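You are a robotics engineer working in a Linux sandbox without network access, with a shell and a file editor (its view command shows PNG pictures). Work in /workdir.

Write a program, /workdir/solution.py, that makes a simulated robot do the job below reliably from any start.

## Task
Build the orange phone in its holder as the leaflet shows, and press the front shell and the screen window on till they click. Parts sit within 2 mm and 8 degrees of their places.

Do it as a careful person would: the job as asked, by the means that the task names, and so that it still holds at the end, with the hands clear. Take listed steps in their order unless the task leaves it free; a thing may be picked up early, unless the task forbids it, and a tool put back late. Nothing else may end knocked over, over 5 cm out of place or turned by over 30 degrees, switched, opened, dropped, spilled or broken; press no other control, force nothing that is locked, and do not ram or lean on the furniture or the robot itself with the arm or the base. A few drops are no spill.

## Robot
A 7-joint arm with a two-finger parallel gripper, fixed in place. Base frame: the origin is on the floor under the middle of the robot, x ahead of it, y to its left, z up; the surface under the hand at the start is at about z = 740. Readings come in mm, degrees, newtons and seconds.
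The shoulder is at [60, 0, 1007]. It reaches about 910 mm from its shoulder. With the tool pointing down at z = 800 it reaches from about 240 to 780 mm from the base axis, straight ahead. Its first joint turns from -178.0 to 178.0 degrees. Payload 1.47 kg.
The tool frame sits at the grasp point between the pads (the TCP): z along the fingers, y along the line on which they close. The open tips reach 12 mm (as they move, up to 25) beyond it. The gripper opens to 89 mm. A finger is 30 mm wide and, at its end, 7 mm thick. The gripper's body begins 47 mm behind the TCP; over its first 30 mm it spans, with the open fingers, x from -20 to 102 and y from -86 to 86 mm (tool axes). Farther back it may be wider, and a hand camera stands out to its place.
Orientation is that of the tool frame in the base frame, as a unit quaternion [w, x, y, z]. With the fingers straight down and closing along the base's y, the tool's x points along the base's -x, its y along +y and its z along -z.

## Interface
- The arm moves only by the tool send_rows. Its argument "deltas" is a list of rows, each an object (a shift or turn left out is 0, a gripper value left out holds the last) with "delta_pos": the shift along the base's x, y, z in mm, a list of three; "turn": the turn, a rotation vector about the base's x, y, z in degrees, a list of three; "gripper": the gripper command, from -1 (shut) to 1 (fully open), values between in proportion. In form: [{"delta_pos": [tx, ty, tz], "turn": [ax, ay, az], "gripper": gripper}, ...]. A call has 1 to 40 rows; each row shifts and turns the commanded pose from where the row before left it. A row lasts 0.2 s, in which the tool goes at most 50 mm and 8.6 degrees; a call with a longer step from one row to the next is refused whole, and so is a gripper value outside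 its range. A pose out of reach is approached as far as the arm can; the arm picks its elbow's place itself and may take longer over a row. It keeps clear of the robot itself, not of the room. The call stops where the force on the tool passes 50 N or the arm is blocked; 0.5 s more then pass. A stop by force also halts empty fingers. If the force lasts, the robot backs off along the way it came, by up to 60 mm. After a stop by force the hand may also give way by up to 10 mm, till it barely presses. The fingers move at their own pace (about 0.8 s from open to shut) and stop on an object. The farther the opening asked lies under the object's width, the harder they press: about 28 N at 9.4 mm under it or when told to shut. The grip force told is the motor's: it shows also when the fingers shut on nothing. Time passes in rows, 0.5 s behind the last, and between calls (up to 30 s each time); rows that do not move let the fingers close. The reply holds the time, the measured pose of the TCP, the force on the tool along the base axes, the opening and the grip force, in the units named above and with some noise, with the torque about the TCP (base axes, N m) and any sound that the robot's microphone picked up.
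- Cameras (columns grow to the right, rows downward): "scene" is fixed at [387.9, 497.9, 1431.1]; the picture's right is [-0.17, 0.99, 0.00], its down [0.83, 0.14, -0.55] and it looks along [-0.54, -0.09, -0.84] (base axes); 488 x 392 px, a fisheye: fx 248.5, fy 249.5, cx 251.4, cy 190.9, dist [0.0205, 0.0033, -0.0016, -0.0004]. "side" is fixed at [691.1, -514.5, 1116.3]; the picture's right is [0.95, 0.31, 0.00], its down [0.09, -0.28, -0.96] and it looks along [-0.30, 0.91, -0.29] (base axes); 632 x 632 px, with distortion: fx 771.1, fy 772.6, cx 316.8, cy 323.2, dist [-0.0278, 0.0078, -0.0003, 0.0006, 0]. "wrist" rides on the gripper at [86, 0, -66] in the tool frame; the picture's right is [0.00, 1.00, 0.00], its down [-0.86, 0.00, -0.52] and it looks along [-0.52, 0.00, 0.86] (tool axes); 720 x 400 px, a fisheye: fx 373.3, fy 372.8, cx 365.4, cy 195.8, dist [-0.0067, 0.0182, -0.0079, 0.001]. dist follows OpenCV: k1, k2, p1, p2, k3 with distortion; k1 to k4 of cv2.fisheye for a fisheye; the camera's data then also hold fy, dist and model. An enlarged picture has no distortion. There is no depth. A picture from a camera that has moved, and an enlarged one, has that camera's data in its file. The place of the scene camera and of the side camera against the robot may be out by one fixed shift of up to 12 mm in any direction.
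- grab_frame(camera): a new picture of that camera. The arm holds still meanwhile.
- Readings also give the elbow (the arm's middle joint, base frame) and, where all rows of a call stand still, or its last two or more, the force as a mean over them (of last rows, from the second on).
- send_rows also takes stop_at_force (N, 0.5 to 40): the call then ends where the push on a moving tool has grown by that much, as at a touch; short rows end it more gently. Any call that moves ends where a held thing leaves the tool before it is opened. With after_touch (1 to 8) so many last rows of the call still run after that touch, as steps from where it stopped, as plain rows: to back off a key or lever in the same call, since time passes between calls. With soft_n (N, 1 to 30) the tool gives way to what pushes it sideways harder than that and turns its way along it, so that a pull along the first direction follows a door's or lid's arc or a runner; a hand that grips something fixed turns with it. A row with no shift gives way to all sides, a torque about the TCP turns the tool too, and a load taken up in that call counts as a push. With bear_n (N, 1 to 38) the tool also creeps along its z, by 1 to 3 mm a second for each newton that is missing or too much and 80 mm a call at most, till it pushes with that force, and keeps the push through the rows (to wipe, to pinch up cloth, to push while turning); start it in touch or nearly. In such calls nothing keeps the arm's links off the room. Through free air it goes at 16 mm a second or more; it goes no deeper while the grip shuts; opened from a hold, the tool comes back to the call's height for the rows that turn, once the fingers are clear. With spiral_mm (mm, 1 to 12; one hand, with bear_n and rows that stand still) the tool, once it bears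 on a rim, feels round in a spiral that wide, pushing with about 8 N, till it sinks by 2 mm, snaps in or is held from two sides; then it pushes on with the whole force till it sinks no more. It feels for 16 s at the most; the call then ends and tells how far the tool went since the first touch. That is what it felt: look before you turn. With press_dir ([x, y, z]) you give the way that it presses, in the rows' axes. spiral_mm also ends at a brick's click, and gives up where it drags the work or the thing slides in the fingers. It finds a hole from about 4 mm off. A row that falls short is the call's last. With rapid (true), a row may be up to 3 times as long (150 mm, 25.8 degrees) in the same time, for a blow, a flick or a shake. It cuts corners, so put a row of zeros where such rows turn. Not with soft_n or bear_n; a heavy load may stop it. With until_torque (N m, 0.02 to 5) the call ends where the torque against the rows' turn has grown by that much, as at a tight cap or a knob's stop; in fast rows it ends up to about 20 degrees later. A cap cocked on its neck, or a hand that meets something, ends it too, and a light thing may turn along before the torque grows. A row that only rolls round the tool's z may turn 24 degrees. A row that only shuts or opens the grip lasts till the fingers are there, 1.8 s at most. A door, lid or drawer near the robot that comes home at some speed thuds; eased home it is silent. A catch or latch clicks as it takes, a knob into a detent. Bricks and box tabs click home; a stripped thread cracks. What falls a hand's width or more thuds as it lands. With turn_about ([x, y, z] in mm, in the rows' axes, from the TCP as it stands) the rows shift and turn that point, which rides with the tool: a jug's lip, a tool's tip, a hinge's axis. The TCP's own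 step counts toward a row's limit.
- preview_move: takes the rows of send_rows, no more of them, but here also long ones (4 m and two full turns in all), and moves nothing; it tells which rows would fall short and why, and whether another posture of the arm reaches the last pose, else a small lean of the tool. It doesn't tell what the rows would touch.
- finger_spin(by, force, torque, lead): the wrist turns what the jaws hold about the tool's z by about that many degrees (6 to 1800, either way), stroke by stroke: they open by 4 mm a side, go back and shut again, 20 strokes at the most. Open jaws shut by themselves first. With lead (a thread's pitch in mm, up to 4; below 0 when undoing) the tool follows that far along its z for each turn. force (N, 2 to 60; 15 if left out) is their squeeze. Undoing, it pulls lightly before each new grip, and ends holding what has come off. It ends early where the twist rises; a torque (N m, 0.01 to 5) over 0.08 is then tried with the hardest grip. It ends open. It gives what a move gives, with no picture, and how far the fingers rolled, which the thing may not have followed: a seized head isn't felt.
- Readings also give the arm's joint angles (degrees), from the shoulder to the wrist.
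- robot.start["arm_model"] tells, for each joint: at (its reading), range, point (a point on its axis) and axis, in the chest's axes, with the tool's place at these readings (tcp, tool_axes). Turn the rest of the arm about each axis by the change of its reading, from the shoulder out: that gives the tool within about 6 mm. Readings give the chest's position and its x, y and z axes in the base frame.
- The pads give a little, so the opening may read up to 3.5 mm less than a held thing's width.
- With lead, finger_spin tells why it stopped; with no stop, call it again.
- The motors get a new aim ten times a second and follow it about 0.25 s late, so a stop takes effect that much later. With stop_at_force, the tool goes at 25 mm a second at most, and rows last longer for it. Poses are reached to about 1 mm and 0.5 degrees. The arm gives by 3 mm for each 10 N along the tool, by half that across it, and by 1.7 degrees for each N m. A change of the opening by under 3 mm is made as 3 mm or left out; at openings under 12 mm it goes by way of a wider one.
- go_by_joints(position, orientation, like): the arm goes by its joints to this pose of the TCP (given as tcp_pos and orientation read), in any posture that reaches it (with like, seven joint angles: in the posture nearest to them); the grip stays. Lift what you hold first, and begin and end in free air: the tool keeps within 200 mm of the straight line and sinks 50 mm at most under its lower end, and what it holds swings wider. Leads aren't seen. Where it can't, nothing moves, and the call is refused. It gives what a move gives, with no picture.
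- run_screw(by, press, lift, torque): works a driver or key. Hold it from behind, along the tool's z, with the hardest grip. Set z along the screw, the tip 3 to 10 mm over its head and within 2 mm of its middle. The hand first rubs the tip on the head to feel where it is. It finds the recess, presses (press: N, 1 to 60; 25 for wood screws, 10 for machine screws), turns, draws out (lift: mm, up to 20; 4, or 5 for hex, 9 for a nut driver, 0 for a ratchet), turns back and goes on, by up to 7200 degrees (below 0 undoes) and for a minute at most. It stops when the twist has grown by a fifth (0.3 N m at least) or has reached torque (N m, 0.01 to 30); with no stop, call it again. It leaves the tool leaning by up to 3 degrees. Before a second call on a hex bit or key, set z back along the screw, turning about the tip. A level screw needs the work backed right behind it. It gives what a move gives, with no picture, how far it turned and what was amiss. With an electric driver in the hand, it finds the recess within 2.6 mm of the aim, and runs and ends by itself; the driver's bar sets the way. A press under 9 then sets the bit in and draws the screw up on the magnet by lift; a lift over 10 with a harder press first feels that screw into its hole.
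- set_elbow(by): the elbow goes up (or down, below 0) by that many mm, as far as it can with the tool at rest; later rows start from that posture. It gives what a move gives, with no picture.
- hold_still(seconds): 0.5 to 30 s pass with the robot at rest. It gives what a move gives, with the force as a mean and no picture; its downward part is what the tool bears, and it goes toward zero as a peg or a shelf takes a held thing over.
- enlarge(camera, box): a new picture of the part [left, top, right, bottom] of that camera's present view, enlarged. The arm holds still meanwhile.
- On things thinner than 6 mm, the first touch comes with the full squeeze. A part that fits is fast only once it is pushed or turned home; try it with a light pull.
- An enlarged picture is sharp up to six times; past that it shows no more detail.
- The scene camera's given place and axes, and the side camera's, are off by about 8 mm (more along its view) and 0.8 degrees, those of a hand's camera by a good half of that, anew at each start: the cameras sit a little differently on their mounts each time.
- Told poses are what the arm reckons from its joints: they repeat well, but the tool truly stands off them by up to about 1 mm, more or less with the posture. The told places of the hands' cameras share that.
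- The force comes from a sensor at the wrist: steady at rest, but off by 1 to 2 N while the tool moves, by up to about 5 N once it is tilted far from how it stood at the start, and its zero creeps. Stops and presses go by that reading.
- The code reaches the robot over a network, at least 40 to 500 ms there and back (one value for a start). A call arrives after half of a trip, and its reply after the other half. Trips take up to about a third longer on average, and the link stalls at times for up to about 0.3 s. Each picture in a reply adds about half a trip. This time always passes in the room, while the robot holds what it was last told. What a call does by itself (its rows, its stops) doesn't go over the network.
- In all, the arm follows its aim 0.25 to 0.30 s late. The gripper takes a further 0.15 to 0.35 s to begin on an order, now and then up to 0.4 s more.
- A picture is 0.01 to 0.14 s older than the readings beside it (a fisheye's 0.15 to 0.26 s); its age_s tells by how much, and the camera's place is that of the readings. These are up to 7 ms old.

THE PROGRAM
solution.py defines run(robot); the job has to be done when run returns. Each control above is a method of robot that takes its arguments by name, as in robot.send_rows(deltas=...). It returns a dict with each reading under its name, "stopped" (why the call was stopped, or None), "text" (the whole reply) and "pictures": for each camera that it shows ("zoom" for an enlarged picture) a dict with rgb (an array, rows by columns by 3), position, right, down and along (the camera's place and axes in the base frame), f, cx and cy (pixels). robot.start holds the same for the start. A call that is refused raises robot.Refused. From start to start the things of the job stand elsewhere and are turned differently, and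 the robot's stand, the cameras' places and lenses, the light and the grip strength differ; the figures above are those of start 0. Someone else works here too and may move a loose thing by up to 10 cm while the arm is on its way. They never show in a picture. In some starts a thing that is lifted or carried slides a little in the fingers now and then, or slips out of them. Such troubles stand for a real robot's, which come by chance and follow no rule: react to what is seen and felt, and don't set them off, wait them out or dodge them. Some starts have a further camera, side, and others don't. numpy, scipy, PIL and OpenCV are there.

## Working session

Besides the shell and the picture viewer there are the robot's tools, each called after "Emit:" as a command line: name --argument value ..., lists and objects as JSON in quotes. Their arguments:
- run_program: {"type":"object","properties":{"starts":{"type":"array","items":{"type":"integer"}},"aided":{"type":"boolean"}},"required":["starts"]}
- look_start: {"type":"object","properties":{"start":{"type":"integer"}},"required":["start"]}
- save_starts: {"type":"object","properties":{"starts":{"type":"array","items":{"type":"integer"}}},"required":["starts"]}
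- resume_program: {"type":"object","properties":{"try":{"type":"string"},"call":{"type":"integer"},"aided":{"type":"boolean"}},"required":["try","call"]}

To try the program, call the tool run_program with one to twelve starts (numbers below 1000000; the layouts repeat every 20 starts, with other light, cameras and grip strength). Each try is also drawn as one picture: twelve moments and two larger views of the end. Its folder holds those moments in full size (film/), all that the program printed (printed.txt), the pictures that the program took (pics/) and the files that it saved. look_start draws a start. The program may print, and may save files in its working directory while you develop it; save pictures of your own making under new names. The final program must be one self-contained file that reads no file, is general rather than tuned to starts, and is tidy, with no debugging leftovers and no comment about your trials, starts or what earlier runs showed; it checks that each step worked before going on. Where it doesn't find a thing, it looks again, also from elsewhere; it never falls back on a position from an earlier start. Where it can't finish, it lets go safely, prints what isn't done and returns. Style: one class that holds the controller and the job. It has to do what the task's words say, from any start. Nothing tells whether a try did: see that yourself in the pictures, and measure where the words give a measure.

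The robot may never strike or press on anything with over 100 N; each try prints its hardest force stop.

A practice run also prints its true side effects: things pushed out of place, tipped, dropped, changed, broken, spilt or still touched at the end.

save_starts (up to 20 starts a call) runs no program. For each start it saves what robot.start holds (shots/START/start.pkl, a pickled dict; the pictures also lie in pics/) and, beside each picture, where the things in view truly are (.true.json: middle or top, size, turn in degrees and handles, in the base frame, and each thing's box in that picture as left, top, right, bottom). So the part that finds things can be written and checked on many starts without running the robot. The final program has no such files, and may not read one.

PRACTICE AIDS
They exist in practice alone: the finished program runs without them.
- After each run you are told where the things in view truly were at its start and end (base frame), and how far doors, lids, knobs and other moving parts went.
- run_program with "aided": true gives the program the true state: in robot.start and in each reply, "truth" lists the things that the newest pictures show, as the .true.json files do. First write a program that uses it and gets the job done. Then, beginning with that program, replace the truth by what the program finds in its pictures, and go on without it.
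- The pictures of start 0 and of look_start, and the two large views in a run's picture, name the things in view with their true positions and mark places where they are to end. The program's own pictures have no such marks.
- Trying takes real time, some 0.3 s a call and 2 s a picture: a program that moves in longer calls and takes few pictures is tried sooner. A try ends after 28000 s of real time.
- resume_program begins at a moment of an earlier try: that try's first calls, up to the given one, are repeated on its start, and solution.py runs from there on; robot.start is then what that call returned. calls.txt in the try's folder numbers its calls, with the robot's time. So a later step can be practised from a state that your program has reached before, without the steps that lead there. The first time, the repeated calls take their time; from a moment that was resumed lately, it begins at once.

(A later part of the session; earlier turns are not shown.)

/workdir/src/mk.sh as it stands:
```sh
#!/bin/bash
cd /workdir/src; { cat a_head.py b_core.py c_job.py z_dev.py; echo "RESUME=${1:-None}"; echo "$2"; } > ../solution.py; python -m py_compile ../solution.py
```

```bash
cd /workdir; cat src/c_job.py; cat src/z_dev.py
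```

```text
    def candidates(self, name, views, turns):
        """Poses at which these overview pictures seem to show the part, as (score, pose), best first."""
        yaw, height = yaw_of(self.holder), MAT_TOP if name in ('housing', 'shell') else POST_TOP
        twins = [self.place(other)[:2, 3] for other in self.fitted if FACES[other] is FACES[name]]
        spots = [(likeness - abs((yaw_of(guess) - yaw + 180) % 360 - 180) / 2000, guess, view)
                 for view in views for likeness, guess in spot(view, name, yaw + np.array(turns), height)
                 if all(np.linalg.norm(guess[:2, 3] - twin) > 6 for twin in twins)
                 and (inverse(self.holder) @ guess)[1, 3] < LEAFLET_FOOT]
        scored = []
        for likeness, guess, view in sorted(spots, key=lambda item: -item[0])[:24]:
            where, found = fit(view, name, guess, freedom(name, 3, 0, 4), span=1.5, yaws=(-3, 0, 3))
            scored.append((likeness + found / 2, where))
        scored.sort(key=lambda item: -item[0])
        return [(score, where) for i, (score, where) in enumerate(scored)
                if all(np.linalg.norm(where[:2, 3] - better[:2, 3]) > 8 for _, better in scored[:i])]

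    def forget(self, name, where):
        """Paints a part out of the overview pictures, as it no longer lies there."""
        for view in self.overviews:
            outline = cv2.convexHull(project(view, self.corners(name, where)).astype(np.int32))
            cv2.fillConvexPoly(view['image'], outline, (MAT / view['balance']).tolist())

    def inspect(self, name, where):
        """Measures a loose part from two places. Returns its pose and the last picture, or None."""
        eyes, points, top = [], [], (0, 0, FACES[name][0]['height'])
        aside = -50 * self.holder[:3, 0] * np.sign(apply(inverse(self.holder), where[:3, 3])[0] or 1)
        for shift, span in ((aside, 8), ((0, 0, 0), 4)):
            grip = self.grip(name, where)
            if grip is None or not self.travel(shifted(where @ grip, np.add(shift, (0, 0, 20))), opening=89):
                return None
            view = self.photo(self.corners(name, where), 14)
            where, found = fit_loosely(view, name, where, self.solids(view, name), span, (-8, -4, 0, 4, 8))
            if found < .5:
                return None
            eyes.append(view['camera'][:3, 3])
            points.append(apply(where, top))
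        return shifted(where, crossing(eyes, points) - points[-1]), view

    def find(self, name):
        """Looks for a loose part: where it was, in the pictures at hand, then in new ones."""
        around = range(-180, 180, 6 if max(SIZES[name]) > 25 else 10) if not is_round(name) else [0]
        if self.last_seen is not None:
            yield self.last_seen
        else:
            turns = around if name in ('housing', 'shell') or is_round(name) else (-5, 0, 5)
            yield from (where for score, where in self.candidates(name, self.overviews, turns)[:1] if score > .8)
        if self.last_seen is not None:
            self.survey([apply(inverse(self.holder), self.last_seen[:3, 3])[:2]], 210)
            yield from (where for score, where in self.candidates(name, self.overviews[-1:], around)[:2] if score > .6)
        self.overviews = []
        self.survey(LOOKOUTS[:2] + [(0, -30)] + LOOKOUTS[2:])
        yield from (where for _, where in self.candidates(name, self.overviews, around)[:4])

    def place(self, name):
        """Where the holder or a fitted part is."""
        return self.holder if name == 'holder' else self.seat(name) @ self.fitted[name]

    def seat(self, name):
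        base, place, _ = STEPS[name]
        return self.place(base) @ pose(place)

    def solids(self, view, without):
        """What may hide a thing in the holder from the camera."""
        return view['fingers'] + [(self.place(name), blocks_of(name)) for name in ['holder', *self.fitted] if name != without]

    def see_base(self, name, where):
        """Measures the holder and what the part goes on, with the part at `where`. Returns the picture, or None."""
        view = self.photo(self.corners(name, self.seat(name)), 70)
        base, part = STEPS[name][0], [(where, blocks_of(name))]
        holder, found = fit(view, 'holder', self.holder, freedom('holder', 2, 1, 1), self.solids(view, 'holder') + part, 2.5)
        if found < .5:
            return None
        self.holder = holder
        if base != 'holder':
            seen, found = fit(view, base, self.place(base), freedom(base, 1, 0, .5), self.solids(view, base) + part, 1)
            if found > .5 and name != 'shell':
                self.fitted[base] = inverse(self.seat(base)) @ seen
        return view

    def see_held(self, name):
        """Measures how the part sits in the fingers."""
        view = self.photo(self.corners(name, self.tool() @ self.held))
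        where, found = fit(view, name, view['tool'] @ self.held, freedom(name, 3, 0, 3 * (not is_small(name))), view['fingers'], 4)
        if not is_small(name):
            slid, found_slid = fit(view, name, where, freedom(name, 5, 5, 5, 8), view['fingers'], 2)
            change = inverse(where) @ slid
            if found_slid > found + .12 and max(abs(change[2, 3]), abs(turn_of(change)).max()) > 1.5:
                where, found = slid, found_slid
        held = inverse(view['tool']) @ where
        if found > .3 and abs(held[1, 3]) < 1.5:
            self.held = held

    # The job

    def reaches(self, tool):
        _, y, z = apply(inverse(self.holder) @ tool, HAND).T
        return (y < LEAFLET_FOOT + LEAFLET_SLOPE * (z + HOLDER_TOP - TABLE)).all() and self.posture(tool) is not None

    def grip(self, name, where):
        """The tool's pose against the part, such that the arm reaches both the part and its seat."""
        yaws, leans, low, top, width = GRIPS[name]
        for yaw in yaws:
            for lean in leans:
                # The middle of the patch that the pads press on should lie at the middle of the part.
                slope = np.tan(np.radians(lean))
                back = .8 if is_round(name) else (top - low) * (1 / slope - slope) / 3 if lean else 0
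                grip = self.tip_at(apply(pose(turn=(0, 0, yaw)), (0, -back, low)), yaw, lean, width)
                if all(self.reaches(place @ grip) for place in (where, self.seat(name))):
                    return grip
        return None

    def holds(self, name):
        return -2.5 < self.reply['opening'] - GRIPS[name][-1] < 1.5

    def clear_height(self):
        """A height at which a part passes over everything on the mats and in the holder."""
        tops = [self.place(name)[2, 3] + max(block[5] for block in blocks_of(name)) for name in self.fitted]
        return max([POST_TOP + 9, *tops]) + 5

    def pick(self, name, where, view):
        """Feels for the ground beside the part, which tells its height, then takes it. Returns whether it holds it."""
        grip, (_, _, low, _, width) = self.grip(name, where), GRIPS[name]
        if grip is None:
            return False
        self.move((shifted(where @ grip, (0, 0, 16)), 8), opening=max(width + 10, 18), settle=3)
        self.move((shifted(where @ grip, (0, 0, 9)), 4))
        touched, ground = self.touch(low + 22, fast=8), self.fingertip_height()
        gap = where[2, 3] - ground
        outside = (abs(apply(inverse(self.holder), where[:3, 3])[:2]) > (32, 71)).any() or not self.fitted
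        if touched and outside and where[2, 2] > .999 and -2.5 < gap < 10:
            lower = gap - (POST_TOP - MAT_TOP) * (gap > 3.5)
            where, _ = fit(view, name, shifted(where, (0, 0, -lower)), freedom(name, 3, 0, 3), view['fingers'], 2)
        goal = where @ grip
        blocked = ground + .3 - where[2, 3] - low
        if touched and blocked > 1.5 + 2 * (low < 0):
            return False
        self.land(shifted(goal, (0, 0, max(0, blocked) * touched)))
        self.move(opening=max(0, width - 10))
        self.last_seen = where
        if not self.holds(name):
            self.move(opening=max(width + 10, 18))
            return False
        # The closing fingers centre the part and square it up.
        off = inverse(self.tool()) @ goal
        self.held = pose(off[:3, 3] * (1, 0, 1), turn_of(off) * (0, 1, 0)) @ inverse(grip)
        self.move((shifted(self.aim, (0, 0, 3)), 1.5), (shifted(self.aim, (0, 0, self.clear_height() - where[2, 3])), 6), settle=4)
        return self.holds(name)

    def insert(self, name):
        """Carries the part to its seat and sets it down till it goes in. Returns whether it got there."""
        _, place, entry = STEPS[name]
        depth, tip = entry - place[2], TIPPED.get(name, 0)
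        dip = SIZES[name][1] / 2 * np.sin(np.radians(tip))

        def above(height, offset=(0, 0)):
            return self.seat(name) @ pose((*offset, height + dip), (tip, 0, 0)) @ inverse(self.held)

        def miss():
            return (inverse(self.seat(name)) @ self.tool() @ self.held)[:3, 3] - (0, 0, dip)

        self.see_held(name)
        over = above(self.clear_height() - self.seat(name)[2, 3])
        if not self.move(*self.route(self.aim, over, 22), settle=5) or not self.holds(name):
            return False
        self.see_held(name)
        self.see_base(name, self.tool() @ self.held)
        self.move((above(depth + 4), 4), settle=1)
        levels = []
        for attempt in range(12):
            offset = .12 * max(0, attempt - 2) ** .8 * np.array([np.cos(2.4 * attempt), np.sin(2.4 * attempt)])
            for again in range(5):
                self.move((above(depth + 3, offset), 3), (above(depth + 1.5, offset), .5), settle=1)
                if abs(miss()[:2] - offset).max() < .3 + .05 * again:
                    break
            if not self.holds(name):
                return False
            self.touch(1.5 + (1.5 if is_small(name) or name == 'cell' else depth + 1.5))
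            levels.append(miss()[2])
            sunk, aside = depth - levels[-1], abs(miss()[:2]).max()
            if name == 'window':
                done = aside < .25 + .02 * attempt
            elif depth > 3:
                done = levels[-1] < 2.5 and aside < .55 + .1 * attempt or attempt > 2 and aside < .3
            else:
                done = (sunk > .8 or sunk > .25 and aside < .45 or max(levels) - levels[-1] > 1.2 and aside < .6
                        or attempt > 4 and aside < .25)
            if done or attempt == 11:
                return True
            self.move((shifted(self.aim, (0, 0, max(3, sunk + 2))), 1.5), settle=3)
            if not self.holds(name):
                return True
            self.see_held(name)
            self.see_base(name, self.tool() @ self.held)

    def release(self, name):
        if self.held is not None:
            self.last_seen = self.tool() @ self.held
        if self.holds(name):
            self.move(opening=max(GRIPS[name][-1] + 4, 13))
        self.held = None
        self.move((shifted(self.aim, (0, 0, 4)), 2), (shifted(self.aim, (0, 0, 18)), 7))

    def press(self):
        """Pushes down harder and harder, giving way sideways, till just past the click or to a limit of force."""
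        zero, self.clicked = self.force() * (1, 1, 0), False
        for _ in range(16):
            push, last = self.force() - zero, self.clicked
            spare = 43 - np.linalg.norm(self.force())
            step = (*np.clip(.3 * push[:2], -1.5, 1.5), -min(2.5, spare / 3.5))
            if spare < 2 or not self.move((shifted(self.aim, step), .6)) or last:
                break

    def feel(self, tip, point):
        """Comes down on a point from just above it. Returns how far above it the fingertips met something."""
        self.move((tip, 3), settle=1)
        return self.fingertip_height() - point[2] if self.touch(self.fingertip_height() - point[2] + 4) else -np.inf

    def rub(self, toward):
        """With a fingertip on a part, drags it by a shift and then round in a small circle, so that it drops in."""
        start = shifted(self.aim, (0, 0, -1))
        angles = np.linspace(0, 3 * np.pi, 13)
        ring = [toward + .8 * np.array([np.cos(angle), np.sin(angle), 0]) for angle in angles]
        self.move(*[(shifted(start, shift), .7) for shift in (0 * toward, toward, *ring, toward)])

    def check(self, name):
        """Looks at the part in its seat and feels whether it is down; rubs it in or presses it home as needed."""
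        point = FEEL_AT.get(name, (0, 0, SIZES[name][2]))
        tips = [self.tip_at(point, 0, lean, -2) for lean in ((0,) if name in CLICKING else (30, 25, 20))]
        tip = next((tip for tip in tips if self.reaches(self.seat(name) @ tip)), tips[-1])
        for attempt in range(4):
            self.travel(shifted(self.seat(name) @ tip, (0, 0, 14)), opening=89)
            view = self.see_base(name, self.seat(name))
            if view is None:
                return False
            if is_small(name):
                view = self.photo(self.corners(name, self.seat(name)), 14)
            where, found = fit(view, name, self.seat(name), freedom(name, 3, 0, 5), self.solids(view, name), 3, (-4, 0, 4))
            if found < .4:
                if name not in CLICKING:
                    return False
                where = self.seat(name)
            self.last_seen, offset = where, inverse(self.seat(name)) @ where
            self.move((shifted(self.seat(name) @ tip, (0, 0, 12)), 4), opening=0, settle=5)
            over, top = shifted(self.seat(name) @ tip, (0, 0, 7 if name in ('board', 'shell') else 4)), apply(self.seat(name), point)
            proud = self.feel(over, top)
            there = proud > -1.5
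            if name in CLICKING and there and proud < 2.4:
                self.press()
                proud = self.feel(over, top)
            sits = there and proud < .65 and (self.clicked or attempt > 1 if name in CLICKING else abs(offset[:2, 3]).max() < 1.3)
            if sits:
                self.fitted[name] = offset
            elif there and attempt < 3:
                self.rub(self.seat(name)[:3, 3] - where[:3, 3])
            self.move((shifted(self.tool(), (0, 0, 16)), 4))
            if sits or not there:
                return sits
        return False

    def assemble(self, name):
        """Brings one part to its seat, again if it slips or doesn't sit. Returns whether it sits."""
        self.last_seen = None
        for _ in range(ATTEMPTS):
            for guess in self.find(name):
                sight = self.inspect(name, guess)
                self.forget(name, guess if sight is None else sight[0])
                self.last_seen = guess if self.last_seen is None else self.last_seen
                if sight is not None:
                    break
            else:
                return False
            arrived = self.pick(name, *sight) and self.insert(name)
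            self.release(name)
            if arrived and self.check(name):
                return True
        return False

    def build(self):
        """Does the job and says what is left undone."""
        if self.find_holder() and (self.calibrate() or self.calibrate()):
            self.survey(LOOKOUTS)
            self.finish()

    def finish(self):
        for name in STEPS:
            if name not in self.fitted and not self.assemble(name):
                print('Not done:', ', '.join(name for name in STEPS if name not in self.fitted))
                break
        self.travel(shifted(self.aim, (0, 0, 90)))


import pickle,os,sys,time,re
np.set_printoptions(precision=2,suppress=True,linewidth=200)
_fit=fit; _n=[0]; _B=[None]; _Q=[0]
def V(a): return '['+' '.join('%.2f'%x for x in a)+']'
def fit(view,name,guess,slack,solids=(),span=0.,yaws=(0,)):
    M,f=_fit(view,name,guess,slack,solids,span,yaws)
    if _Q[0]: return M,f
    _n[0]+=1; D=inverse(guess)@M; H=_B[0].holder; R=M if H is None else inverse(H)@M
    print('   fit#%d %s f=%.2f d=%s %s at %s %s'%(_n[0],name,f,V(D[:3,3]),V(turn_of(D)),V(R[:3,3]),V(turn_of(R))))
    if 'id' not in view:
        view['id']=_n[0]; cv2.imwrite('img%04d.jpg'%_n[0],view['image'].astype(np.uint8)[:,:,::-1],[1,97])
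    pickle.dump(dict(view={k:v for k,v in view.items() if k!='image'},name=name,guess=guess,slack=slack,solids=solids,span=span,yaws=yaws,M=M,f=f),open('fit%04d.pkl'%_n[0],'wb'))
    return M,f
class Spy:
    def __init__(s,r): s.r=r; s.Refused=r.Refused; s.start=r.start; s.n=0
    def __getattr__(s,k):
        def f(**kw):
            try: r=getattr(s.r,k)(**kw)
            except s.r.Refused as e: print('   REFUSED',k,e); raise
            s.n+=1
            if 'tcp_pos' in r:
                known={'stopped','text','clock','tcp_pos','orientation','contact_force','torque','opening','grip_force','joint angles','elbow','pictures','chest position','chest axes','truth','stops so far'}
                ex={a:str(b)[:90] for a,b in r.items() if a not in known and not a.startswith(('mean','joints allow','stopped in row'))}
                st=re.sub(r'stopped in row (\d+): the force on the tool changed by as much.*',r'T\1',r['stopped'] or '')[:330]
                print('      %d %s t=%.1f p=%s F=%s o=%s %s %s %s'%(s.n,k[:4],r['clock'],r['tcp_pos'],r['contact_force'],r['opening'],np.round(r['joint angles']).astype(int).tolist() if k!='send_rows' or len(kw['deltas'])>9 and 'stop_at_force' not in kw else '',st,ex or ''))
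            return r
        return f
def wrap(b,k):
    o=getattr(b,k)
    def f(*a,**kw):
        if k=='rub': print('   RUB',V(a[0]))
        if k in('assemble','pick','inspect','insert','release','check'): print('%s %s'%(k.upper(),a[0]))
        if k=='survey': print('SURVEY',len(a[0]))
        if k=='assemble': b.cur=a[0]; b.t0=b.reply['clock']; b.n_ins=b.n_pick=0
        if k in('assemble','check'): save(b)
        if k=='candidates': _Q[0]=1
        if k=='pick': b.n_pick+=1; z0=a[1][2,3]
        r=o(*a,**kw)
        _Q[0]=0
        if k=='touch':
            extra='tip %.2f'%(b.fingertip_height()-b.holder[2,3])
            if b.held is not None:
                D=inverse(b.seat(b.cur))@b.tool()@b.held; extra='part-seat %s %s'%(V(D[:3,3]),V(turn_of(D))); b.n_ins+=1
            elif b.cur: extra+=' proud %.2f'%(b.fingertip_height()-apply(b.seat(b.cur),FEEL_AT.get(b.cur,(0,0,SIZES[b.cur][2])))[2])
            print('   touch',r,extra)
        elif k=='candidates': print('   cand',[('%.2f'%s,V((inverse(b.holder)@w)[:2,3]),round(yaw_of(inverse(b.holder)@w))) for s,w in r[:3]])
        elif k=='inspect': print('   inspect',None if r is None else V((inverse(b.holder)@r[0])[:3,3])+V(turn_of(inverse(b.holder)@r[0])))
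        elif k=='pick':
            x=''
            if b.held is not None: x='low %.2f lean %.0f dz %.2f'%(apply(inverse(b.held),[(x,0,finger_reach(b.reply['opening'])) for x in(-15,15)])[:,2].min(),np.degrees(np.arcsin(b.held[0,2]))*1,z0-b.last_seen[2,3])
            print('   pick',r,x)
        elif k=='assemble': print('=> %s %s off %s picks %d touches %d t=%.0f'%(a[0],r,V(b.fitted[a[0]][:2,3]) if r else '',b.n_pick,b.n_ins,b.reply['clock'])); b.summary.append('%s%s:%d/%d'%('' if r else 'FAIL ',a[0][:7],b.n_pick,b.n_ins))
        elif k=='calibrate': X=inverse(b.mount)@b.hand_eye; print('CAL',r,X[:3,3],turn_of(X),b.holder[:3,3])
        elif k=='survey': pickle.dump([{**v,'image':v['image'].astype(np.uint8)} for v in b.overviews[-len(a[0]):]],open('survey_%d.pkl'%b.robot.n,'wb'))
        elif k in('insert','find_holder','check','press'): print('  ',k,r)
        return r
    setattr(b,k,f)
def save(b):
    d={k:v for k,v in b.__dict__.items() if k!='robot' and not callable(v) and k not in('overviews','reply','lens')}
    if not os.path.exists('overviews.pkl'): pickle.dump(([{**v,'image':v['image'].astype(np.uint8)} for v in b.overviews],b.robot.start['arm_model'],b.lens),open('overviews.pkl','wb'))
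    d['reply']={k:v for k,v in b.reply.items() if k!='pictures'}
    pickle.dump(d,open('state_%d.pkl'%b.robot.n,'wb')); print('   state',b.robot.n)
def run(robot):
    spy=Spy(robot)
    if RESUME:
        d=pickle.load(open('/workdir/runs/%s/state_%d.pkl'%RESUME[:2],'rb')); ov,am,lens=pickle.load(open('/workdir/runs/%s/overviews.pkl'%RESUME[0],'rb'))
        spy.start={**d['reply'],'arm_model':am,'pictures':{'wrist':lens},'chest position':[0,0,1007]}; spy.n=RESUME[1]
    b=_B[0]=PhoneBuilder(spy); b.cur=None; b.summary=[]
    if RESUME:
        b.__dict__.update(d); b.overviews=[{**v,'image':v['image'].astype(np.float32)} for v in ov]
        if 'left diode' in b.fitted and 'right diode' not in b.fitted: b.forget('left diode',b.candidates('left diode',b.overviews,(-5,0,5))[0][1])
    for k in('assemble','pick','inspect','press','insert','release','check','touch','calibrate','find_holder','candidates','survey','rub'): wrap(b,k)
    so=sys.stdout; sys.stdout=open('log.txt','w',buffering=1)
    try:
        if RESUME and len(RESUME)>2: b.check(b.cur)
        b.finish() if RESUME else b.build()
    finally:
        sys.stdout=so; print(' '.join(s for s in b.summary if not s.endswith((':1/1',':1/2'))),'| fitted',len(b.fitted))
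```

```bash
cd /workdir; src/mk.sh None "for k in list(HOUSING_POCKETS): del STEPS[k]
ATTEMPTS=2"; cat sm.py; cat lg.sh; ls runs | tail -20
```

```text
# sm.py run... [-p part] : one line per attempt
import sys,re
a=sys.argv[1:]; parts=None
if '-p' in a: i=a.index('-p'); parts=a[i+1:]; a=a[:i]
import glob
runs=[r[5:] for x in a for r in sorted(glob.glob('runs/'+x+('' if 'start' in x else '_start*')))]
rows={}
for run in runs:
    cur=None; st=None; line=''
    def flush():
        global line
        if line: rows.setdefault(cur,[]).append('%-4s%s'%(run.split('start')[1],line))
        line=''
    for l in open('runs/%s/log.txt'%run):
        l=l.strip(); m=re.match(r'(ASSEMBLE|INSPECT|PICK|INSERT|RELEASE|CHECK|SURVEY) (.*)',l)
        if m:
            st=m[1]
            if st=='ASSEMBLE': flush(); cur=m[2]
            if st=='SURVEY': line+=' S'+m[2]
            if st=='CHECK' and cur is None: cur=m[2]
            continue
        if cur is None: continue
        if l.startswith('inspect None'): line+=' x'
        m=re.match(r'pick (\w+) ?(low (\S+) lean (\S+) dz (\S+))?',l)
        if m: line+=' P%s'%(m[1][0]+('(%.1f,%s,%.1f)'%(float(m[3]),m[4],float(m[5])) if m[2] else ''))
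        m=re.match(r'touch (\w)\w+ part-seat \[(.*?)\]',l)
        if m: line+=' %s[%s]'%(m[1],' '.join('%.1f'%float(x) for x in m[2].split()))
        m=re.match(r'fit#(\d+) (.*?) f=(\S+) d=\[(\S+) (\S+) \S+ \[\S+ \S+ (\S+)\]',l)
        if m and st=='CHECK' and m[2]==cur: line+=' | #%s f%s (%.1f %.1f %.0f)'%(m[1],m[3],float(m[4]),float(m[5]),float(m[6]))
        m=re.match(r'touch \w+ tip \S+ proud (\S+)',l)
        if m and st=='CHECK': line+=' proud '+m[1]
        if l.startswith('RUB'): line+=' RUB'
        if 'passed its limit' in l: line+=' !FORCE'
        if 'left the tool' in l: line+=' !LOST'
        if 'heard' in l: line+=' '+re.search(r"'heard': '(.*?)'",l)[1].upper()+'@'+re.search(r'F=\[.*?, .*?, (.*?)\]',l)[1]
        if l.startswith('check'): line+=' '+('ok' if 'True' in l else 'NO'); flush()
    flush()
for p in rows:
    if parts is None or p in parts: print(p); print('\n'.join('  '+r[:260] for r in rows[p]))
#!/bin/bash
# lg.sh run part -> log of that part
awk -v p="$2" '/^ASSEMBLE/{on=(p=="" || index($0,"ASSEMBLE " p)==1)} on' runs/$1/log.txt | sed -E 's/^ +//; s/, / /g; s/-0\.00/0/g; s/0\.00/0/g; s/ +$//'
014_start3
014_start6
015_start17
016_start0
016_start1
016_start14
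016_start15
016_start7
016_start9
017_start15
018_start22
018_start27
018_start31
018_start34
018_start36
018_start38
019_start22
019_start27
019_start34
019_start38
```

Emit:
run_program --starts '[34,38,27,22,31,36]'

```text
start 34: the program ran to its end; ended at 801 s after 344 calls; force stops 0; side effects: none; picture: runs/020_start34/film.png
truly, at the start (base frame, mm): rear housing middle [435.0, 418.0, 752.0], turned -44.0 degrees; phone cell middle [700.0, 215.0, 756.0], turned -50.0 degrees; ringer middle [742.0, 172.0, 756.0], turned -50.0 degrees; vibrator motor middle [601.0, 128.0, 756.0], turned -50.0 degrees; rear camera middle [640.0, 82.0, 756.0], turned -50.0 degrees; torch diode middle [563.0, 96.0, 756.0], turned -50.0 degrees; torch diode middle [601.0, 50.0, 756.0], turned -50.0 degrees; earphone connector middle [675.0, 33.0, 756.0], turned -50.0 degrees; aerial strip middle [660.0, 145.0, 756.0], turned -50.0 degrees; charging connector middle [638.0, 2.0, 756.0], turned -50.0 degrees; mouthpiece capsule middle [524.0, 64.0, 756.0], turned -50.0 degrees; main board middle [756.0, 98.0, 754.0], turned -50.0 degrees; phone screen middle [347.0, 328.0, 755.0], turned -44.0 degrees; earpiece middle [563.0, 18.0, 755.0], turned -50.0 degrees; call key strip middle [362.0, 210.0, 757.0], turned -44.0 degrees; number pad middle [294.0, 272.0, 757.0], turned -44.0 degrees
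truly, at the end (base frame, mm): rear housing middle [568.0, 229.0, 756.0], turned -45.0 degrees; phone cell middle [700.0, 215.0, 756.0], turned -50.0 degrees; ringer middle [742.0, 172.0, 756.0], turned -50.0 degrees; vibrator motor middle [601.0, 128.0, 756.0], turned -50.0 degrees; rear camera middle [640.0, 82.0, 756.0], turned -50.0 degrees; torch diode middle [563.0, 96.0, 756.0], turned -50.0 degrees; torch diode middle [601.0, 50.0, 756.0], turned -50.0 degrees; earphone connector middle [675.0, 33.0, 756.0], turned -50.0 degrees; aerial strip middle [660.0, 145.0, 756.0], turned -50.0 degrees; charging connector middle [638.0, 2.0, 756.0], turned -50.0 degrees; mouthpiece capsule middle [524.0, 64.0, 756.0], turned -50.0 degrees; main board middle [568.0, 229.0, 760.0], turned -45.0 degrees; phone screen middle [585.0, 245.0, 762.0], turned -45.0 degrees; earpiece middle [609.0, 270.0, 762.0], turned -45.0 degrees; call key strip middle [559.0, 219.0, 764.0], turned -45.0 degrees; number pad middle [537.0, 198.0, 763.0], turned -45.0 degrees
FAIL window:2/0 | fitted 7

start 38: the program ran to its end; ended at 711 s after 346 calls; force stops 2, the hardest at 50 N; side effects: none; picture: runs/020_start38/film.png
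truly, at the start (base frame, mm): rear housing middle [338.0, 509.0, 752.0], turned -44.0 degrees; phone cell middle [594.0, 325.0, 756.0], turned -44.0 degrees; ringer middle [640.0, 287.0, 756.0], turned -44.0 degrees; vibrator motor middle [505.0, 227.0, 756.0], turned -44.0 degrees; rear camera middle [549.0, 186.0, 756.0], turned -44.0 degrees; torch diode middle [471.0, 191.0, 756.0], turned -44.0 degrees; torch diode middle [514.0, 150.0, 756.0], turned -44.0 degrees; earphone connector middle [589.0, 141.0, 756.0], turned -44.0 degrees; aerial strip middle [561.0, 251.0, 756.0], turned -44.0 degrees; charging connector middle [556.0, 107.0, 756.0], turned -44.0 degrees; mouthpiece capsule middle [436.0, 155.0, 756.0], turned -44.0 degrees; main board middle [663.0, 215.0, 754.0], turned -44.0 degrees; phone screen middle [251.0, 418.0, 755.0], turned -44.0 degrees; earpiece middle [479.0, 114.0, 755.0], turned -44.0 degrees; call key strip middle [266.0, 301.0, 757.0], turned -44.0 degrees; number pad middle [198.0, 363.0, 757.0], turned -44.0 degrees
truly, at the end (base frame, mm): rear housing middle [462.0, 335.0, 756.0], turned -45.0 degrees; phone cell middle [594.0, 325.0, 756.0], turned -44.0 degrees; ringer middle [640.0, 287.0, 756.0], turned -44.0 degrees; vibrator motor middle [505.0, 227.0, 756.0], turned -44.0 degrees; rear camera middle [549.0, 186.0, 756.0], turned -44.0 degrees; torch diode middle [471.0, 191.0, 756.0], turned -44.0 degrees; torch diode middle [514.0, 150.0, 756.0], turned -44.0 degrees; earphone connector middle [589.0, 141.0, 756.0], turned -44.0 degrees; aerial strip middle [561.0, 251.0, 756.0], turned -44.0 degrees; charging connector middle [556.0, 107.0, 756.0], turned -44.0 degrees; mouthpiece capsule middle [436.0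, 155.0, 756.0], turned -44.0 degrees; main board middle [463.0, 335.0, 760.0], turned -45.0 degrees; phone screen middle [479.0, 352.0, 762.0], turned -45.0 degrees; earpiece middle [504.0, 376.0, 762.0], turned -45.0 degrees; call key strip middle [453.0, 325.0, 763.0], turned -45.0 degrees; number pad middle [432.0, 304.0, 763.0], turned -45.0 degrees
 | fitted 8

start 27: the program ran to its end; ended at 569 s after 275 calls; force stops 0; side effects: none; picture: runs/020_start27/film.png
truly, at the start (base frame, mm): rear housing middle [519.0, 396.0, 752.0], turned -44.0 degrees; phone cell middle [773.0, 204.0, 756.0], turned -47.0 degrees; ringer middle [817.0, 162.0, 756.0], turned -47.0 degrees; vibrator motor middle [679.0, 111.0, 756.0], turned -47.0 degrees; rear camera middle [719.0, 67.0, 756.0], turned -47.0 degrees; torch diode middle [642.0, 77.0, 756.0], turned -47.0 degrees; torch diode middle [682.0, 33.0, 756.0], turned -47.0 degrees; earphone connector middle [757.0, 20.0, 756.0], turned -47.0 degrees; aerial strip middle [736.0, 131.0, 756.0], turned -47.0 degrees; charging connector middle [722.0, -12.0, 756.0], turned -47.0 degrees; mouthpiece capsule middle [605.0, 43.0, 756.0], turned -47.0 degrees; main board middle [835.0, 89.0, 754.0], turned -47.0 degrees; phone screen middle [431.0, 305.0, 755.0], turned -44.0 degrees; earpiece middle [646.0, -1.0, 755.0], turned -47.0 degrees; call key strip middle [446.0, 188.0, 757.0], turned -44.0 degrees; number pad middle [378.0, 250.0, 757.0], turned -44.0 degrees
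truly, at the end (base frame, mm): rear housing middle [639.0, 230.0, 756.0], turned -45.0 degrees; phone cell middle [773.0, 204.0, 756.0], turned -47.0 degrees; ringer middle [817.0, 162.0, 756.0], turned -47.0 degrees; vibrator motor middle [679.0, 111.0, 756.0], turned -47.0 degrees; rear camera middle [719.0, 67.0, 756.0], turned -47.0 degrees; torch diode middle [642.0, 77.0, 756.0], turned -47.0 degrees; torch diode middle [682.0, 33.0, 756.0], turned -47.0 degrees; earphone connector middle [757.0, 20.0, 756.0], turned -47.0 degrees; aerial strip middle [736.0, 131.0, 756.0], turned -47.0 degrees; charging connector middle [722.0, -12.0, 756.0], turned -47.0 degrees; mouthpiece capsule middle [605.0, 43.0, 756.0], turned -47.0 degrees; main board middle [639.0, 229.0, 760.0], turned -45.0 degrees; phone screen middle [656.0, 246.0, 762.0], turned -45.0 degrees; earpiece middle [680.0, 271.0, 762.0], turned -45.0 degrees; call key strip middle [629.0, 220.0, 764.0], turned -45.0 degrees; number pad middle [608.0, 199.0, 763.0], turned -45.0 degrees
FAIL window:2/0 | fitted 7

start 22: the program ran to its end; ended at 398 s after 189 calls; force stops 0; side effects: none; picture: runs/020_start22/film.png
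truly, at the start (base frame, mm): rear housing middle [361.0, 400.0, 752.0], turned -30.0 degrees; phone cell middle [623.0, 213.0, 756.0], turned -42.0 degrees; ringer middle [670.0, 176.0, 756.0], turned -42.0 degrees; vibrator motor middle [537.0, 113.0, 756.0], turned -42.0 degrees; rear camera middle [581.0, 73.0, 756.0], turned -42.0 degrees; torch diode middle [503.0, 76.0, 756.0], turned -42.0 degrees; torch diode middle [547.0, 36.0, 756.0], turned -42.0 degrees; earphone connector middle [622.0, 29.0, 756.0], turned -42.0 degrees; aerial strip middle [592.0, 138.0, 756.0], turned -42.0 degrees; charging connector middle [590.0, -6.0, 756.0], turned -42.0 degrees; mouthpiece capsule middle [469.0, 39.0, 756.0], turned -42.0 degrees; main board middle [694.0, 105.0, 754.0], turned -42.0 degrees; phone screen middle [296.0, 307.0, 755.0], turned -41.0 degrees; earpiece middle [513.0, -1.0, 755.0], turned -42.0 degrees; call key strip middle [317.0, 190.0, 757.0], turned -41.0 degrees; number pad middle [245.0, 248.0, 757.0], turned -41.0 degrees
truly, at the end (base frame, mm): rear housing middle [498.0, 230.0, 756.0], turned -45.0 degrees; phone cell middle [623.0, 213.0, 756.0], turned -42.0 degrees; ringer middle [670.0, 176.0, 756.0], turned -42.0 degrees; vibrator motor middle [537.0, 113.0, 756.0], turned -42.0 degrees; rear camera middle [581.0, 73.0, 756.0], turned -42.0 degrees; torch diode middle [503.0, 76.0, 756.0], turned -42.0 degrees; torch diode middle [547.0, 36.0, 756.0], turned -42.0 degrees; earphone connector middle [622.0, 29.0, 756.0], turned -42.0 degrees; aerial strip middle [592.0, 138.0, 756.0], turned -42.0 degrees; charging connector middle [590.0, -6.0, 756.0], turned -42.0 degrees; mouthpiece capsule middle [469.0, 39.0, 756.0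], turned -42.0 degrees; main board middle [498.0, 230.0, 760.0], turned -45.0 degrees; phone screen middle [515.0, 247.0, 762.0], turned -45.0 degrees; earpiece middle [539.0, 271.0, 762.0], turned -45.0 degrees; call key strip middle [317.0, 190.0, 757.0], turned -41.0 degrees; number pad middle [245.0, 248.0, 757.0], turned -41.0 degrees
FAIL number :0/0 | fitted 4

start 31: the program ran to its end; ended at 738 s after 308 calls; force stops 1, the hardest at 51 N; side effects: none; picture: runs/020_start31/film.png
truly, at the start (base frame, mm): rear housing middle [384.0, 409.0, 752.0], turned -46.0 degrees; phone cell middle [629.0, 217.0, 756.0], turned -42.0 degrees; ringer middle [676.0, 180.0, 756.0], turned -42.0 degrees; vibrator motor middle [543.0, 117.0, 756.0], turned -42.0 degrees; rear camera middle [588.0, 77.0, 756.0], turned -42.0 degrees; torch diode middle [510.0, 80.0, 756.0], turned -42.0 degrees; torch diode middle [554.0, 40.0, 756.0], turned -42.0 degrees; earphone connector middle [629.0, 33.0, 756.0], turned -42.0 degrees; aerial strip middle [599.0, 142.0, 756.0], turned -42.0 degrees; charging connector middle [597.0, -2.0, 756.0], turned -42.0 degrees; mouthpiece capsule middle [476.0, 43.0, 756.0], turned -42.0 degrees; main board middle [701.0, 109.0, 754.0], turned -42.0 degrees; phone screen middle [294.0, 321.0, 755.0], turned -46.0 degrees; earpiece middle [520.0, 3.0, 755.0], turned -42.0 degrees; call key strip middle [305.0, 203.0, 757.0], turned -46.0 degrees; number pad middle [239.0, 267.0, 757.0], turned -46.0 degrees
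truly, at the end (base frame, mm): rear housing middle [497.0, 229.0, 756.0], turned -45.0 degrees; phone cell middle [629.0, 217.0, 756.0], turned -42.0 degrees; ringer middle [676.0, 180.0, 756.0], turned -42.0 degrees; vibrator motor middle [543.0, 117.0, 756.0], turned -42.0 degrees; rear camera middle [588.0, 77.0, 756.0], turned -42.0 degrees; torch diode middle [510.0, 80.0, 756.0], turned -42.0 degrees; torch diode middle [554.0, 40.0, 756.0], turned -42.0 degrees; earphone connector middle [629.0, 33.0, 756.0], turned -42.0 degrees; aerial strip middle [599.0, 142.0, 756.0], turned -42.0 degrees; charging connector middle [597.0, -2.0, 756.0], turned -42.0 degrees; mouthpiece capsule middle [476.0, 43.0, 756.0], turned -42.0 degrees; main board middle [497.0, 229.0, 760.0], turned -45.0 degrees; phone screen middle [513.0, 246.0, 762.0], turned -45.0 degrees; earpiece middle [538.0, 270.0, 762.0], turned -45.0 degrees; call key strip middle [487.0, 219.0, 763.0], turned -45.0 degrees; number pad middle [466.0, 198.0, 763.0], turned -45.0 degrees
call ke:1/3 FAIL window:2/0 | fitted 7

start 36: the program ran to its end; ended at 615 s after 303 calls; force stops 0; side effects: none; picture: runs/020_start36/film.png
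truly, at the start (base frame, mm): rear housing middle [399.0, 525.0, 752.0], turned -44.0 degrees; phone cell middle [676.0, 307.0, 756.0], turned -43.0 degrees; ringer middle [722.0, 269.0, 756.0], turned -43.0 degrees; vibrator motor middle [588.0, 209.0, 756.0], turned -43.0 degrees; rear camera middle [631.0, 167.0, 756.0], turned -43.0 degrees; torch diode middle [553.0, 172.0, 756.0], turned -43.0 degrees; torch diode middle [597.0, 131.0, 756.0], turned -43.0 degrees; earphone connector middle [672.0, 123.0, 756.0], turned -43.0 degrees; aerial strip middle [644.0, 233.0, 756.0], turned -43.0 degrees; charging connector middle [639.0, 88.0, 756.0], turned -43.0 degrees; mouthpiece capsule middle [519.0, 136.0, 756.0], turned -43.0 degrees; main board middle [745.0, 197.0, 754.0], turned -43.0 degrees; phone screen middle [311.0, 434.0, 755.0], turned -44.0 degrees; earpiece middle [563.0, 95.0, 755.0], turned -43.0 degrees; call key strip middle [326.0, 317.0, 757.0], turned -44.0 degrees; number pad middle [258.0, 379.0, 757.0], turned -44.0 degrees
truly, at the end (base frame, mm): rear housing middle [533.0, 335.0, 756.0], turned -45.0 degrees; phone cell middle [676.0, 307.0, 756.0], turned -43.0 degrees; ringer middle [722.0, 269.0, 756.0], turned -43.0 degrees; vibrator motor middle [588.0, 209.0, 756.0], turned -43.0 degrees; rear camera middle [631.0, 167.0, 756.0], turned -43.0 degrees; torch diode middle [553.0, 172.0, 756.0], turned -43.0 degrees; torch diode middle [597.0, 131.0, 756.0], turned -43.0 degrees; earphone connector middle [672.0, 123.0, 756.0], turned -43.0 degrees; aerial strip middle [644.0, 233.0, 756.0], turned -43.0 degrees; charging connector middle [639.0, 88.0, 756.0], turned -43.0 degrees; mouthpiece capsule middle [519.0, 136.0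, 756.0], turned -43.0 degrees; main board middle [533.0, 335.0, 760.0], turned -45.0 degrees; phone screen middle [550.0, 352.0, 762.0], turned -45.0 degrees; earpiece middle [574.0, 376.0, 762.0], turned -45.0 degrees; call key strip middle [523.0, 325.0, 764.0], turned -45.0 degrees; number pad middle [502.0, 303.0, 763.0], turned -45.0 degrees
board:1/3 FAIL window:2/0 | fitted 7
```

```bash
cd /workdir; python sm.py 020; ./lg.sh 020_start34 window | cut -c1-200 | head -70
```

```text
None
  22   S4
  27   S4
  31   S4
  34   S4
  36   S4
  38   S4
housing
  22   PT(1.6,10,-0.0) T[-0.1 0.1 -0.4] | #22 f0.98 (-0.2 -0.1 -0) proud -0.24 ok
  27   PT(1.8,10,-0.2) T[0.1 -0.3 -0.2] | #22 f0.97 (-0.1 0.4 0) proud -0.12 ok
  31   PT(1.6,10,-1.0) T[0.0 0.1 0.6] | #22 f0.97 (-0.3 0.2 -0) proud -0.22 ok
  34   PT(1.6,10,-0.2) T[0.2 -0.2 0.3] | #29 f0.92 (0.3 0.1 0) proud -0.21 ok
  36   PT(1.6,10,-0.1) T[0.2 0.3 -0.2] | #22 f0.95 (0.4 -0.2 0) proud -0.08 ok
  38   PT(1.9,10,-0.7) T[-0.5 0.4 0.5] | #30 f0.99 (-0.1 0.4 0) proud 0.50 ok
board
  22   PT(-1.5,10,-0.7) T[-0.1 0.2 2.1] | #38 f0.51 (-0.5 -1.2 0) proud 2.37 RUB | #41 f0.57 (-0.1 0.7 0) proud -0.41 ok
  27   PT(-1.6,25,-0.2) T[0.3 -0.5 0.4] | #38 f0.59 (0.1 0.1 -0) proud -0.57 ok
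  31   PT(-1.8,10,-0.6) T[0.8 -0.2 -0.2] T[-0.1 -0.0 0.7] | #42 f0.60 (0.1 0.2 0) proud -0.35 ok
  34   PT(-1.6,10,-1.1) T[0.3 -0.0 1.4] | #45 f0.59 (0.1 0.2 -0) proud -0.45 ok
  36   PT(-1.3,10,-0.6) T[-0.6 0.8 -0.4] T[-0.3 0.9 -0.1] T[0.0 -0.6 1.9] | #46 f0.55 (0.0 -2.0 -0) proud 1.71 RUB | #49 f0.63 (0.3 0.8 0) proud -0.53 ok
  38   PT(-1.6,10,-1.5) T[0.0 0.2 0.2] | #46 f0.63 (0.4 0.3 0) proud 0.05 ok
earpiece
  22   PT(1.2,25,0.6) F[0.4 0.2 -0.0] | #54 f1.00 (0.3 -0.4 -0) proud -0.75 ok
  27   PT(0.7,25,-0.4) F[-0.4 -0.2 0.5] | #51 f1.00 (-1.1 -0.1 0) proud -0.72 ok
  31   PT(1.6,25,0.3) F[0.1 -0.1 0.2] | #55 f1.00 (0.4 -0.0 -0) proud -0.79 ok
  34   PT(0.8,25,0.0) F[0.0 -0.2 0.2] | #59 f1.00 (0.3 -0.2 0) proud -0.75 ok
  36   PT(1.6,25,-1.0) F[-0.3 0.1 0.3] | #63 f1.00 (0.0 -0.4 0) proud -1.21 ok
  38   PT(1.3,25,-0.5) F[-0.3 -0.1 0.3] | #59 f1.00 (-0.1 0.3 -0) proud -0.55 ok
screen
  22   PT(1.7,10,-0.3) F[-0.3 -0.2 -0.7] | #70 f1.00 (0.1 -0.1 -0) proud -0.59 ok
  27   PT(1.2,10,-0.4) T[0.2 0.1 0.5] | #67 f1.00 (-0.3 -0.0 1) proud -0.52 ok
  31   PT(1.6,10,-1.2) F[-0.0 0.0 -0.3] | #71 f1.00 (-0.0 0.0 0) proud -0.66 ok
  34   PT(1.6,10,-0.9) F[0.2 -0.0 -0.3] | #75 f1.00 (-0.2 0.1 0) proud -0.42 ok
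  36   PT(1.7,10,-0.5) T[0.1 0.3 0.5] | #79 f1.00 (-0.2 0.1 0) proud -0.65 ok
  38   PT(1.5,10,-0.9) T[-0.0 -0.3 0.0] | #75 f0.99 (-0.8 -0.3 0) proud -0.68 ok
number pad
  22   x S1 x S5 x x x x
  27   PT(3.5,15,-0.5) T[0.0 0.0 1.0] | #83 f0.71 (0.1 0.2 -0) proud 0.82 RUB | #86 f0.72 (-0.3 -0.5 0) proud 0.02 ok
  31   PT(3.8,15,-0.3) T[0.4 -0.1 0.7] | #87 f0.76 (-0.4 0.4 0) proud 1.37 RUB | #90 f0.74 (0.1 0.2 1) proud -0.16 ok
  34   PT(3.6,15,-0.1) T[0.2 0.3 0.8] | #91 f0.75 (0.2 0.2 0) proud -0.27 ok
  36   PT(3.8,15,-0.8) F[0.1 0.2 -0.9] | #95 f0.77 (0.3 -0.5 0) proud -0.51 ok
  38   PT(3.8,15,0.4) T[-0.2 0.2 0.6] | #91 f0.73 (-0.4 0.3 0) !FORCE proud 0.66 RUB !FORCE | #94 f0.74 (-0.2 0.3 0) proud -0.01 ok
call keys
  27   PT(3.9,20,-0.9) F[-0.2 -0.1 1.2] | #100 f0.62 (-0.4 0.5 -0) proud 0.57 ok
  31   PT(3.8,20,0.5) T[-0.5 -0.1 1.1] T[-0.2 0.4 1.3] T[0.1 -0.0 1.1] | #110 f0.65 (-0.3 -0.4 0) proud 0.60 ok
  34   PT(3.5,20,-0.2) T[0.2 -0.1 1.0] | #105 f0.65 (-0.3 -0.1 -1) proud 0.76 RUB | #108 f0.64 (-0.5 -0.2 -1) proud 0.77 RUB | #111 f0.61 (-0.1 0.2 -1) proud 0.86 RUB | #114 f0.64 (-0.4 -0.4 -1) proud 0.53 ok
  36   PT(3.4,20,-0.3) F[0.2 0.2 0.9] | #109 f0.68 (-0.4 -0.1 0) proud 0.32 ok
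  38   PT(3.8,20,-0.3) F[0.1 0.1 0.9] | #108 f0.62 (-0.2 -0.0 -0) proud 0.79 RUB | #111 f0.64 (-0.1 0.1 -0) proud 0.62 ok
shell
  27   PT(2.9,10,-0.4) T[0.2 -0.3 1.5] | #116 f0.46 (0.3 -0.4 -0) proud 1.36 SNAP@18.3 proud -1.01 ok
  31   PT(3.3,10,-0.3) T[-0.2 0.1 4.1] T[0.5 0.2 1.6] | #130 f0.53 (0.1 -0.1 0) proud 1.46 SNAP@21.5 proud 0.27 ok
  34   PT(2.9,10,0.1) T[-0.0 0.6 1.4] T[0.1 0.1 1.1] | #134 f0.43 (-0.2 0.1 0) proud 1.33 SNAP@24.3 proud -0.72 ok
  36   PT(3.2,10,-0.2) T[0.4 -0.2 3.9] T[-0.0 0.2 0.6] | #129 f0.48 (0.4 -0.5 0) proud 0.72 SNAP@24.6 proud -0.35 ok
  38   PT(2.9,10,-0.6) T[0.2 -0.0 2.1] | #127 f0.44 (-0.2 -0.3 -0) proud 1.50 SNAP@23.5 proud -0.98 ok
window
  27   PF PF
  31   !FORCE PF x S1 PF
  34   PF x S1 PF
  36   PF x S1 PF
  38   PT(-1.3,-0,-0.5) T[0.1 -0.0 2.6] | #143 f0.67 (3.1 -1.7 0) proud 1.58 SNAP@23.7 proud 0.57 ok
ASSEMBLE window
state 309
cand [('1.29' '[-134.26 -84.63]' 1) ('0.65' '[105.21 76.46]' -5) ('0.62' '[-135.01 -59.68]' 1)]
INSPECT window
310 send t=732.2 p=[449.6 229.0 794.8] F=[0.9 0.7 -0.1] o=88.7 [94 30 -64 130 41 44 -45]
fit#135 window f=0.58 d=[0.37 0.16 0] [0 0 -0.02] at [-133.90 -84.46 3.27] [0 0 1.13]
fit#136 window f=0.99 d=[-0.16 -0.35 -0.63] [0 0 -0.02] at [-134.05 -84.81 2.64] [0 0 1.11]
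fit#137 window f=0.99 d=[-0.03 -0.07 -0.09] [-0.06 0.16 -0.01] at [-134.08 -84.89 2.55] [-0.07 0.16 1.10]
312 send t=736.1 p=[413.5 264.2 794.6] F=[0.6 0.9 -0.1] o=88.7 [103 29 -66 132 41 43 -39]
fit#138 window f=0.99 d=[0.09 0.03 0] [0 0 0.01] at [-133.96 -84.78 2.64] [0 0 1.13]
fit#139 window f=1.00 d=[0 -0.03 -0.04] [0 0 0] at [-133.95 -84.81 2.60] [0 0 1.13]
fit#140 window f=1.00 d=[0.01 -0.07 -0.10] [-0.10 0.08 -0.01] at [-133.94 -84.85 2.54] [-0.10 0.08 1.12]
inspect [-133.97 -84.65 2.82][0 0 1.13]
PICK window
314 send t=738.5 p=[414.5 264.4 791.3] F=[0.5 0.7 -0.1] o=56.8
315 send t=739.9 p=[413.4 263.4 783.5] F=[0.9 0.9 0.1] o=56.8
316 send t=746.5 p=[413.9 263.9 767.6] F=[0.4 0.7 0.4] o=56.8  T29
touch True tip -3.65 proud -20.54
fit#141 window f=0.50 d=[0.17 0.28 0] [0 0 -0.04] at [-133.80 -84.37 3.35] [0 0 1.08]
317 send t=749.3 p=[414.1 264.1 775.3] F=[0.4 0.9 -0.2] o=56.8
318 send t=750.9 p=[414.8 263.8 775.8] F=[1.3 -0.4 2.2] o=37.2
319 send t=752.6 p=[414.4 264.2 775.0] F=[0.5 1.1 0.0] o=57.1
pick False
RELEASE window
320 send t=754.3 p=[414.2 264.0 793.1] F=[0.5 1.2 0.0] o=57.1
INSPECT window
321 send t=755.3 p=[414.1 264.1 802.3] F=[0.3 0.8 -0.3] o=57.1
322 send t=759.0 p=[450.0 229.5 795.5] F=[0.5 0.7 -0.3] o=88.7 [94 30 -64 130 40 43 -44]
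fit#142 window f=0.23 d=[1.28 0.56 0] [0 0 -0.12] at [-132.54 -83.79 3.35] [0 0 0.96]
fit#143 window f=0.43 d=[-0.19 -0.46 -0.83] [0 0 0.02] at [-132.72 -84.25 2.53] [0 0 0.98]
fit#144 window f=0.43 d=[-0.08 -0.06 -0.08] [-0.07 0.19 -0.13] at [-132.80 -84.31 2.45] [-0.07 0.19 0.85]
inspect None
SURVEY 1
324 send t=763.4 p=[390.7 234.0 868.1] F=[0.0 -0.3 -1.3] o=88.7 [164 23 -121 156 78 20 -71]
cand [('1.31' '[-124.50 -83.82]' 1)]
INSPECT window
326 send t=770.7 p=[456.6 222.3 795.4] F=[0.7 0.9 -0.2] o=88.7 [90 28 -61 130 38 42 -44]
fit#145 window f=0.89 d=[0.24 -0.14 0] [0 0 -0.03] at [-124.26 -83.95 3.27] [0 0 0.95]
fit#146 window f=1.00 d=[-0.12 -0.18 -0.34] [0 0 0] at [-124.37 -84.14 2.93] [0 0 0.95]
fit#147 window f=1.00 d=[-0.03 -0.06 -0.07] [-0.02 0.19 -0.04] at [-124.40 -84.20 2.86] [-0.02 0.19 0.90]
328 send t=774.6 p=[421.3 257.3 795.2] F=[0.2 1.0 -0.2] o=88.7 [98 26 -62 132 36 41 -37]
fit#148 window f=0.94 d=[-0.17 0.33 0] [0 0 -0.06] at [-124.55 -83.81 2.93] [0 0 0.89]
fit#149 window f=1.00 d=[-0.02 -0.20 -0.31] [0 0 0.06] at [-124.57 -84.02 2.62] [0 0 0.95]
fit#150 window f=1.00 d=[-0.02 -0.23 -0.36] [-0.07 0.02 0.06] at [-124.56 -84.05 2.57] [-0.06 0.02 0.95]
inspect [-124.53 -84.33 2.50][0 0 0.89]
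PICK window
330 send t=777.0 p=[421.3 257.3 790.6] F=[0.4 1.1 -0.3] o=56.8
331 send t=778.2 p=[421.0 257.5 783.6] F=[0.6 0.9 -0.2] o=56.8
332 send t=784.2 p=[420.9 257.5 767.6] F=[0.8 0.9 -0.3] o=56.8  T26
touch True tip -3.71 proud -20.61
fit#151 window f=0.50 d=[0.11 0.70 0] [0 0 0] at [-124.43 -83.63 3.29] [0 0 0.89]
333 send t=786.9 p=[421.4 257.6 776.1] F=[0.7 0.9 0.1] o=56.8
334 send t=789.0 p=[421.3 257.6 775.0] F=[0.7 1.3 0.2] o=56.8
335 send t=791.1 p=[421.3 257.7 775.6] F=[0.2 1.0 0.0] o=56.8
336 send t=792.8 p=[421.5 258.6 776.9] F=[0.1 1.6 2.8] o=37.2
337 send t=794.8 p=[421.2 258.6 775.6] F=[0.8 0.8 0.0] o=57.1
pick False
RELEASE window
338 send t=796.5 p=[421.2 258.0 793.4] F=[0.5 1.1 -0.2] o=57.1
=> window False off  picks 2 touches 0 t=796
Not done: window
339 send t=797.6 p=[421.2 258.1 801.8] F=[0.7 0.8 -0.3] o=57.1
340 send t=800.9 p=[421.5 258.0 883.0] F=[0.6 0.5 -0.2] o=57.1 [118 17 -86 129 22 52 -27]
```

View /workdir/runs/020_start38/film.png

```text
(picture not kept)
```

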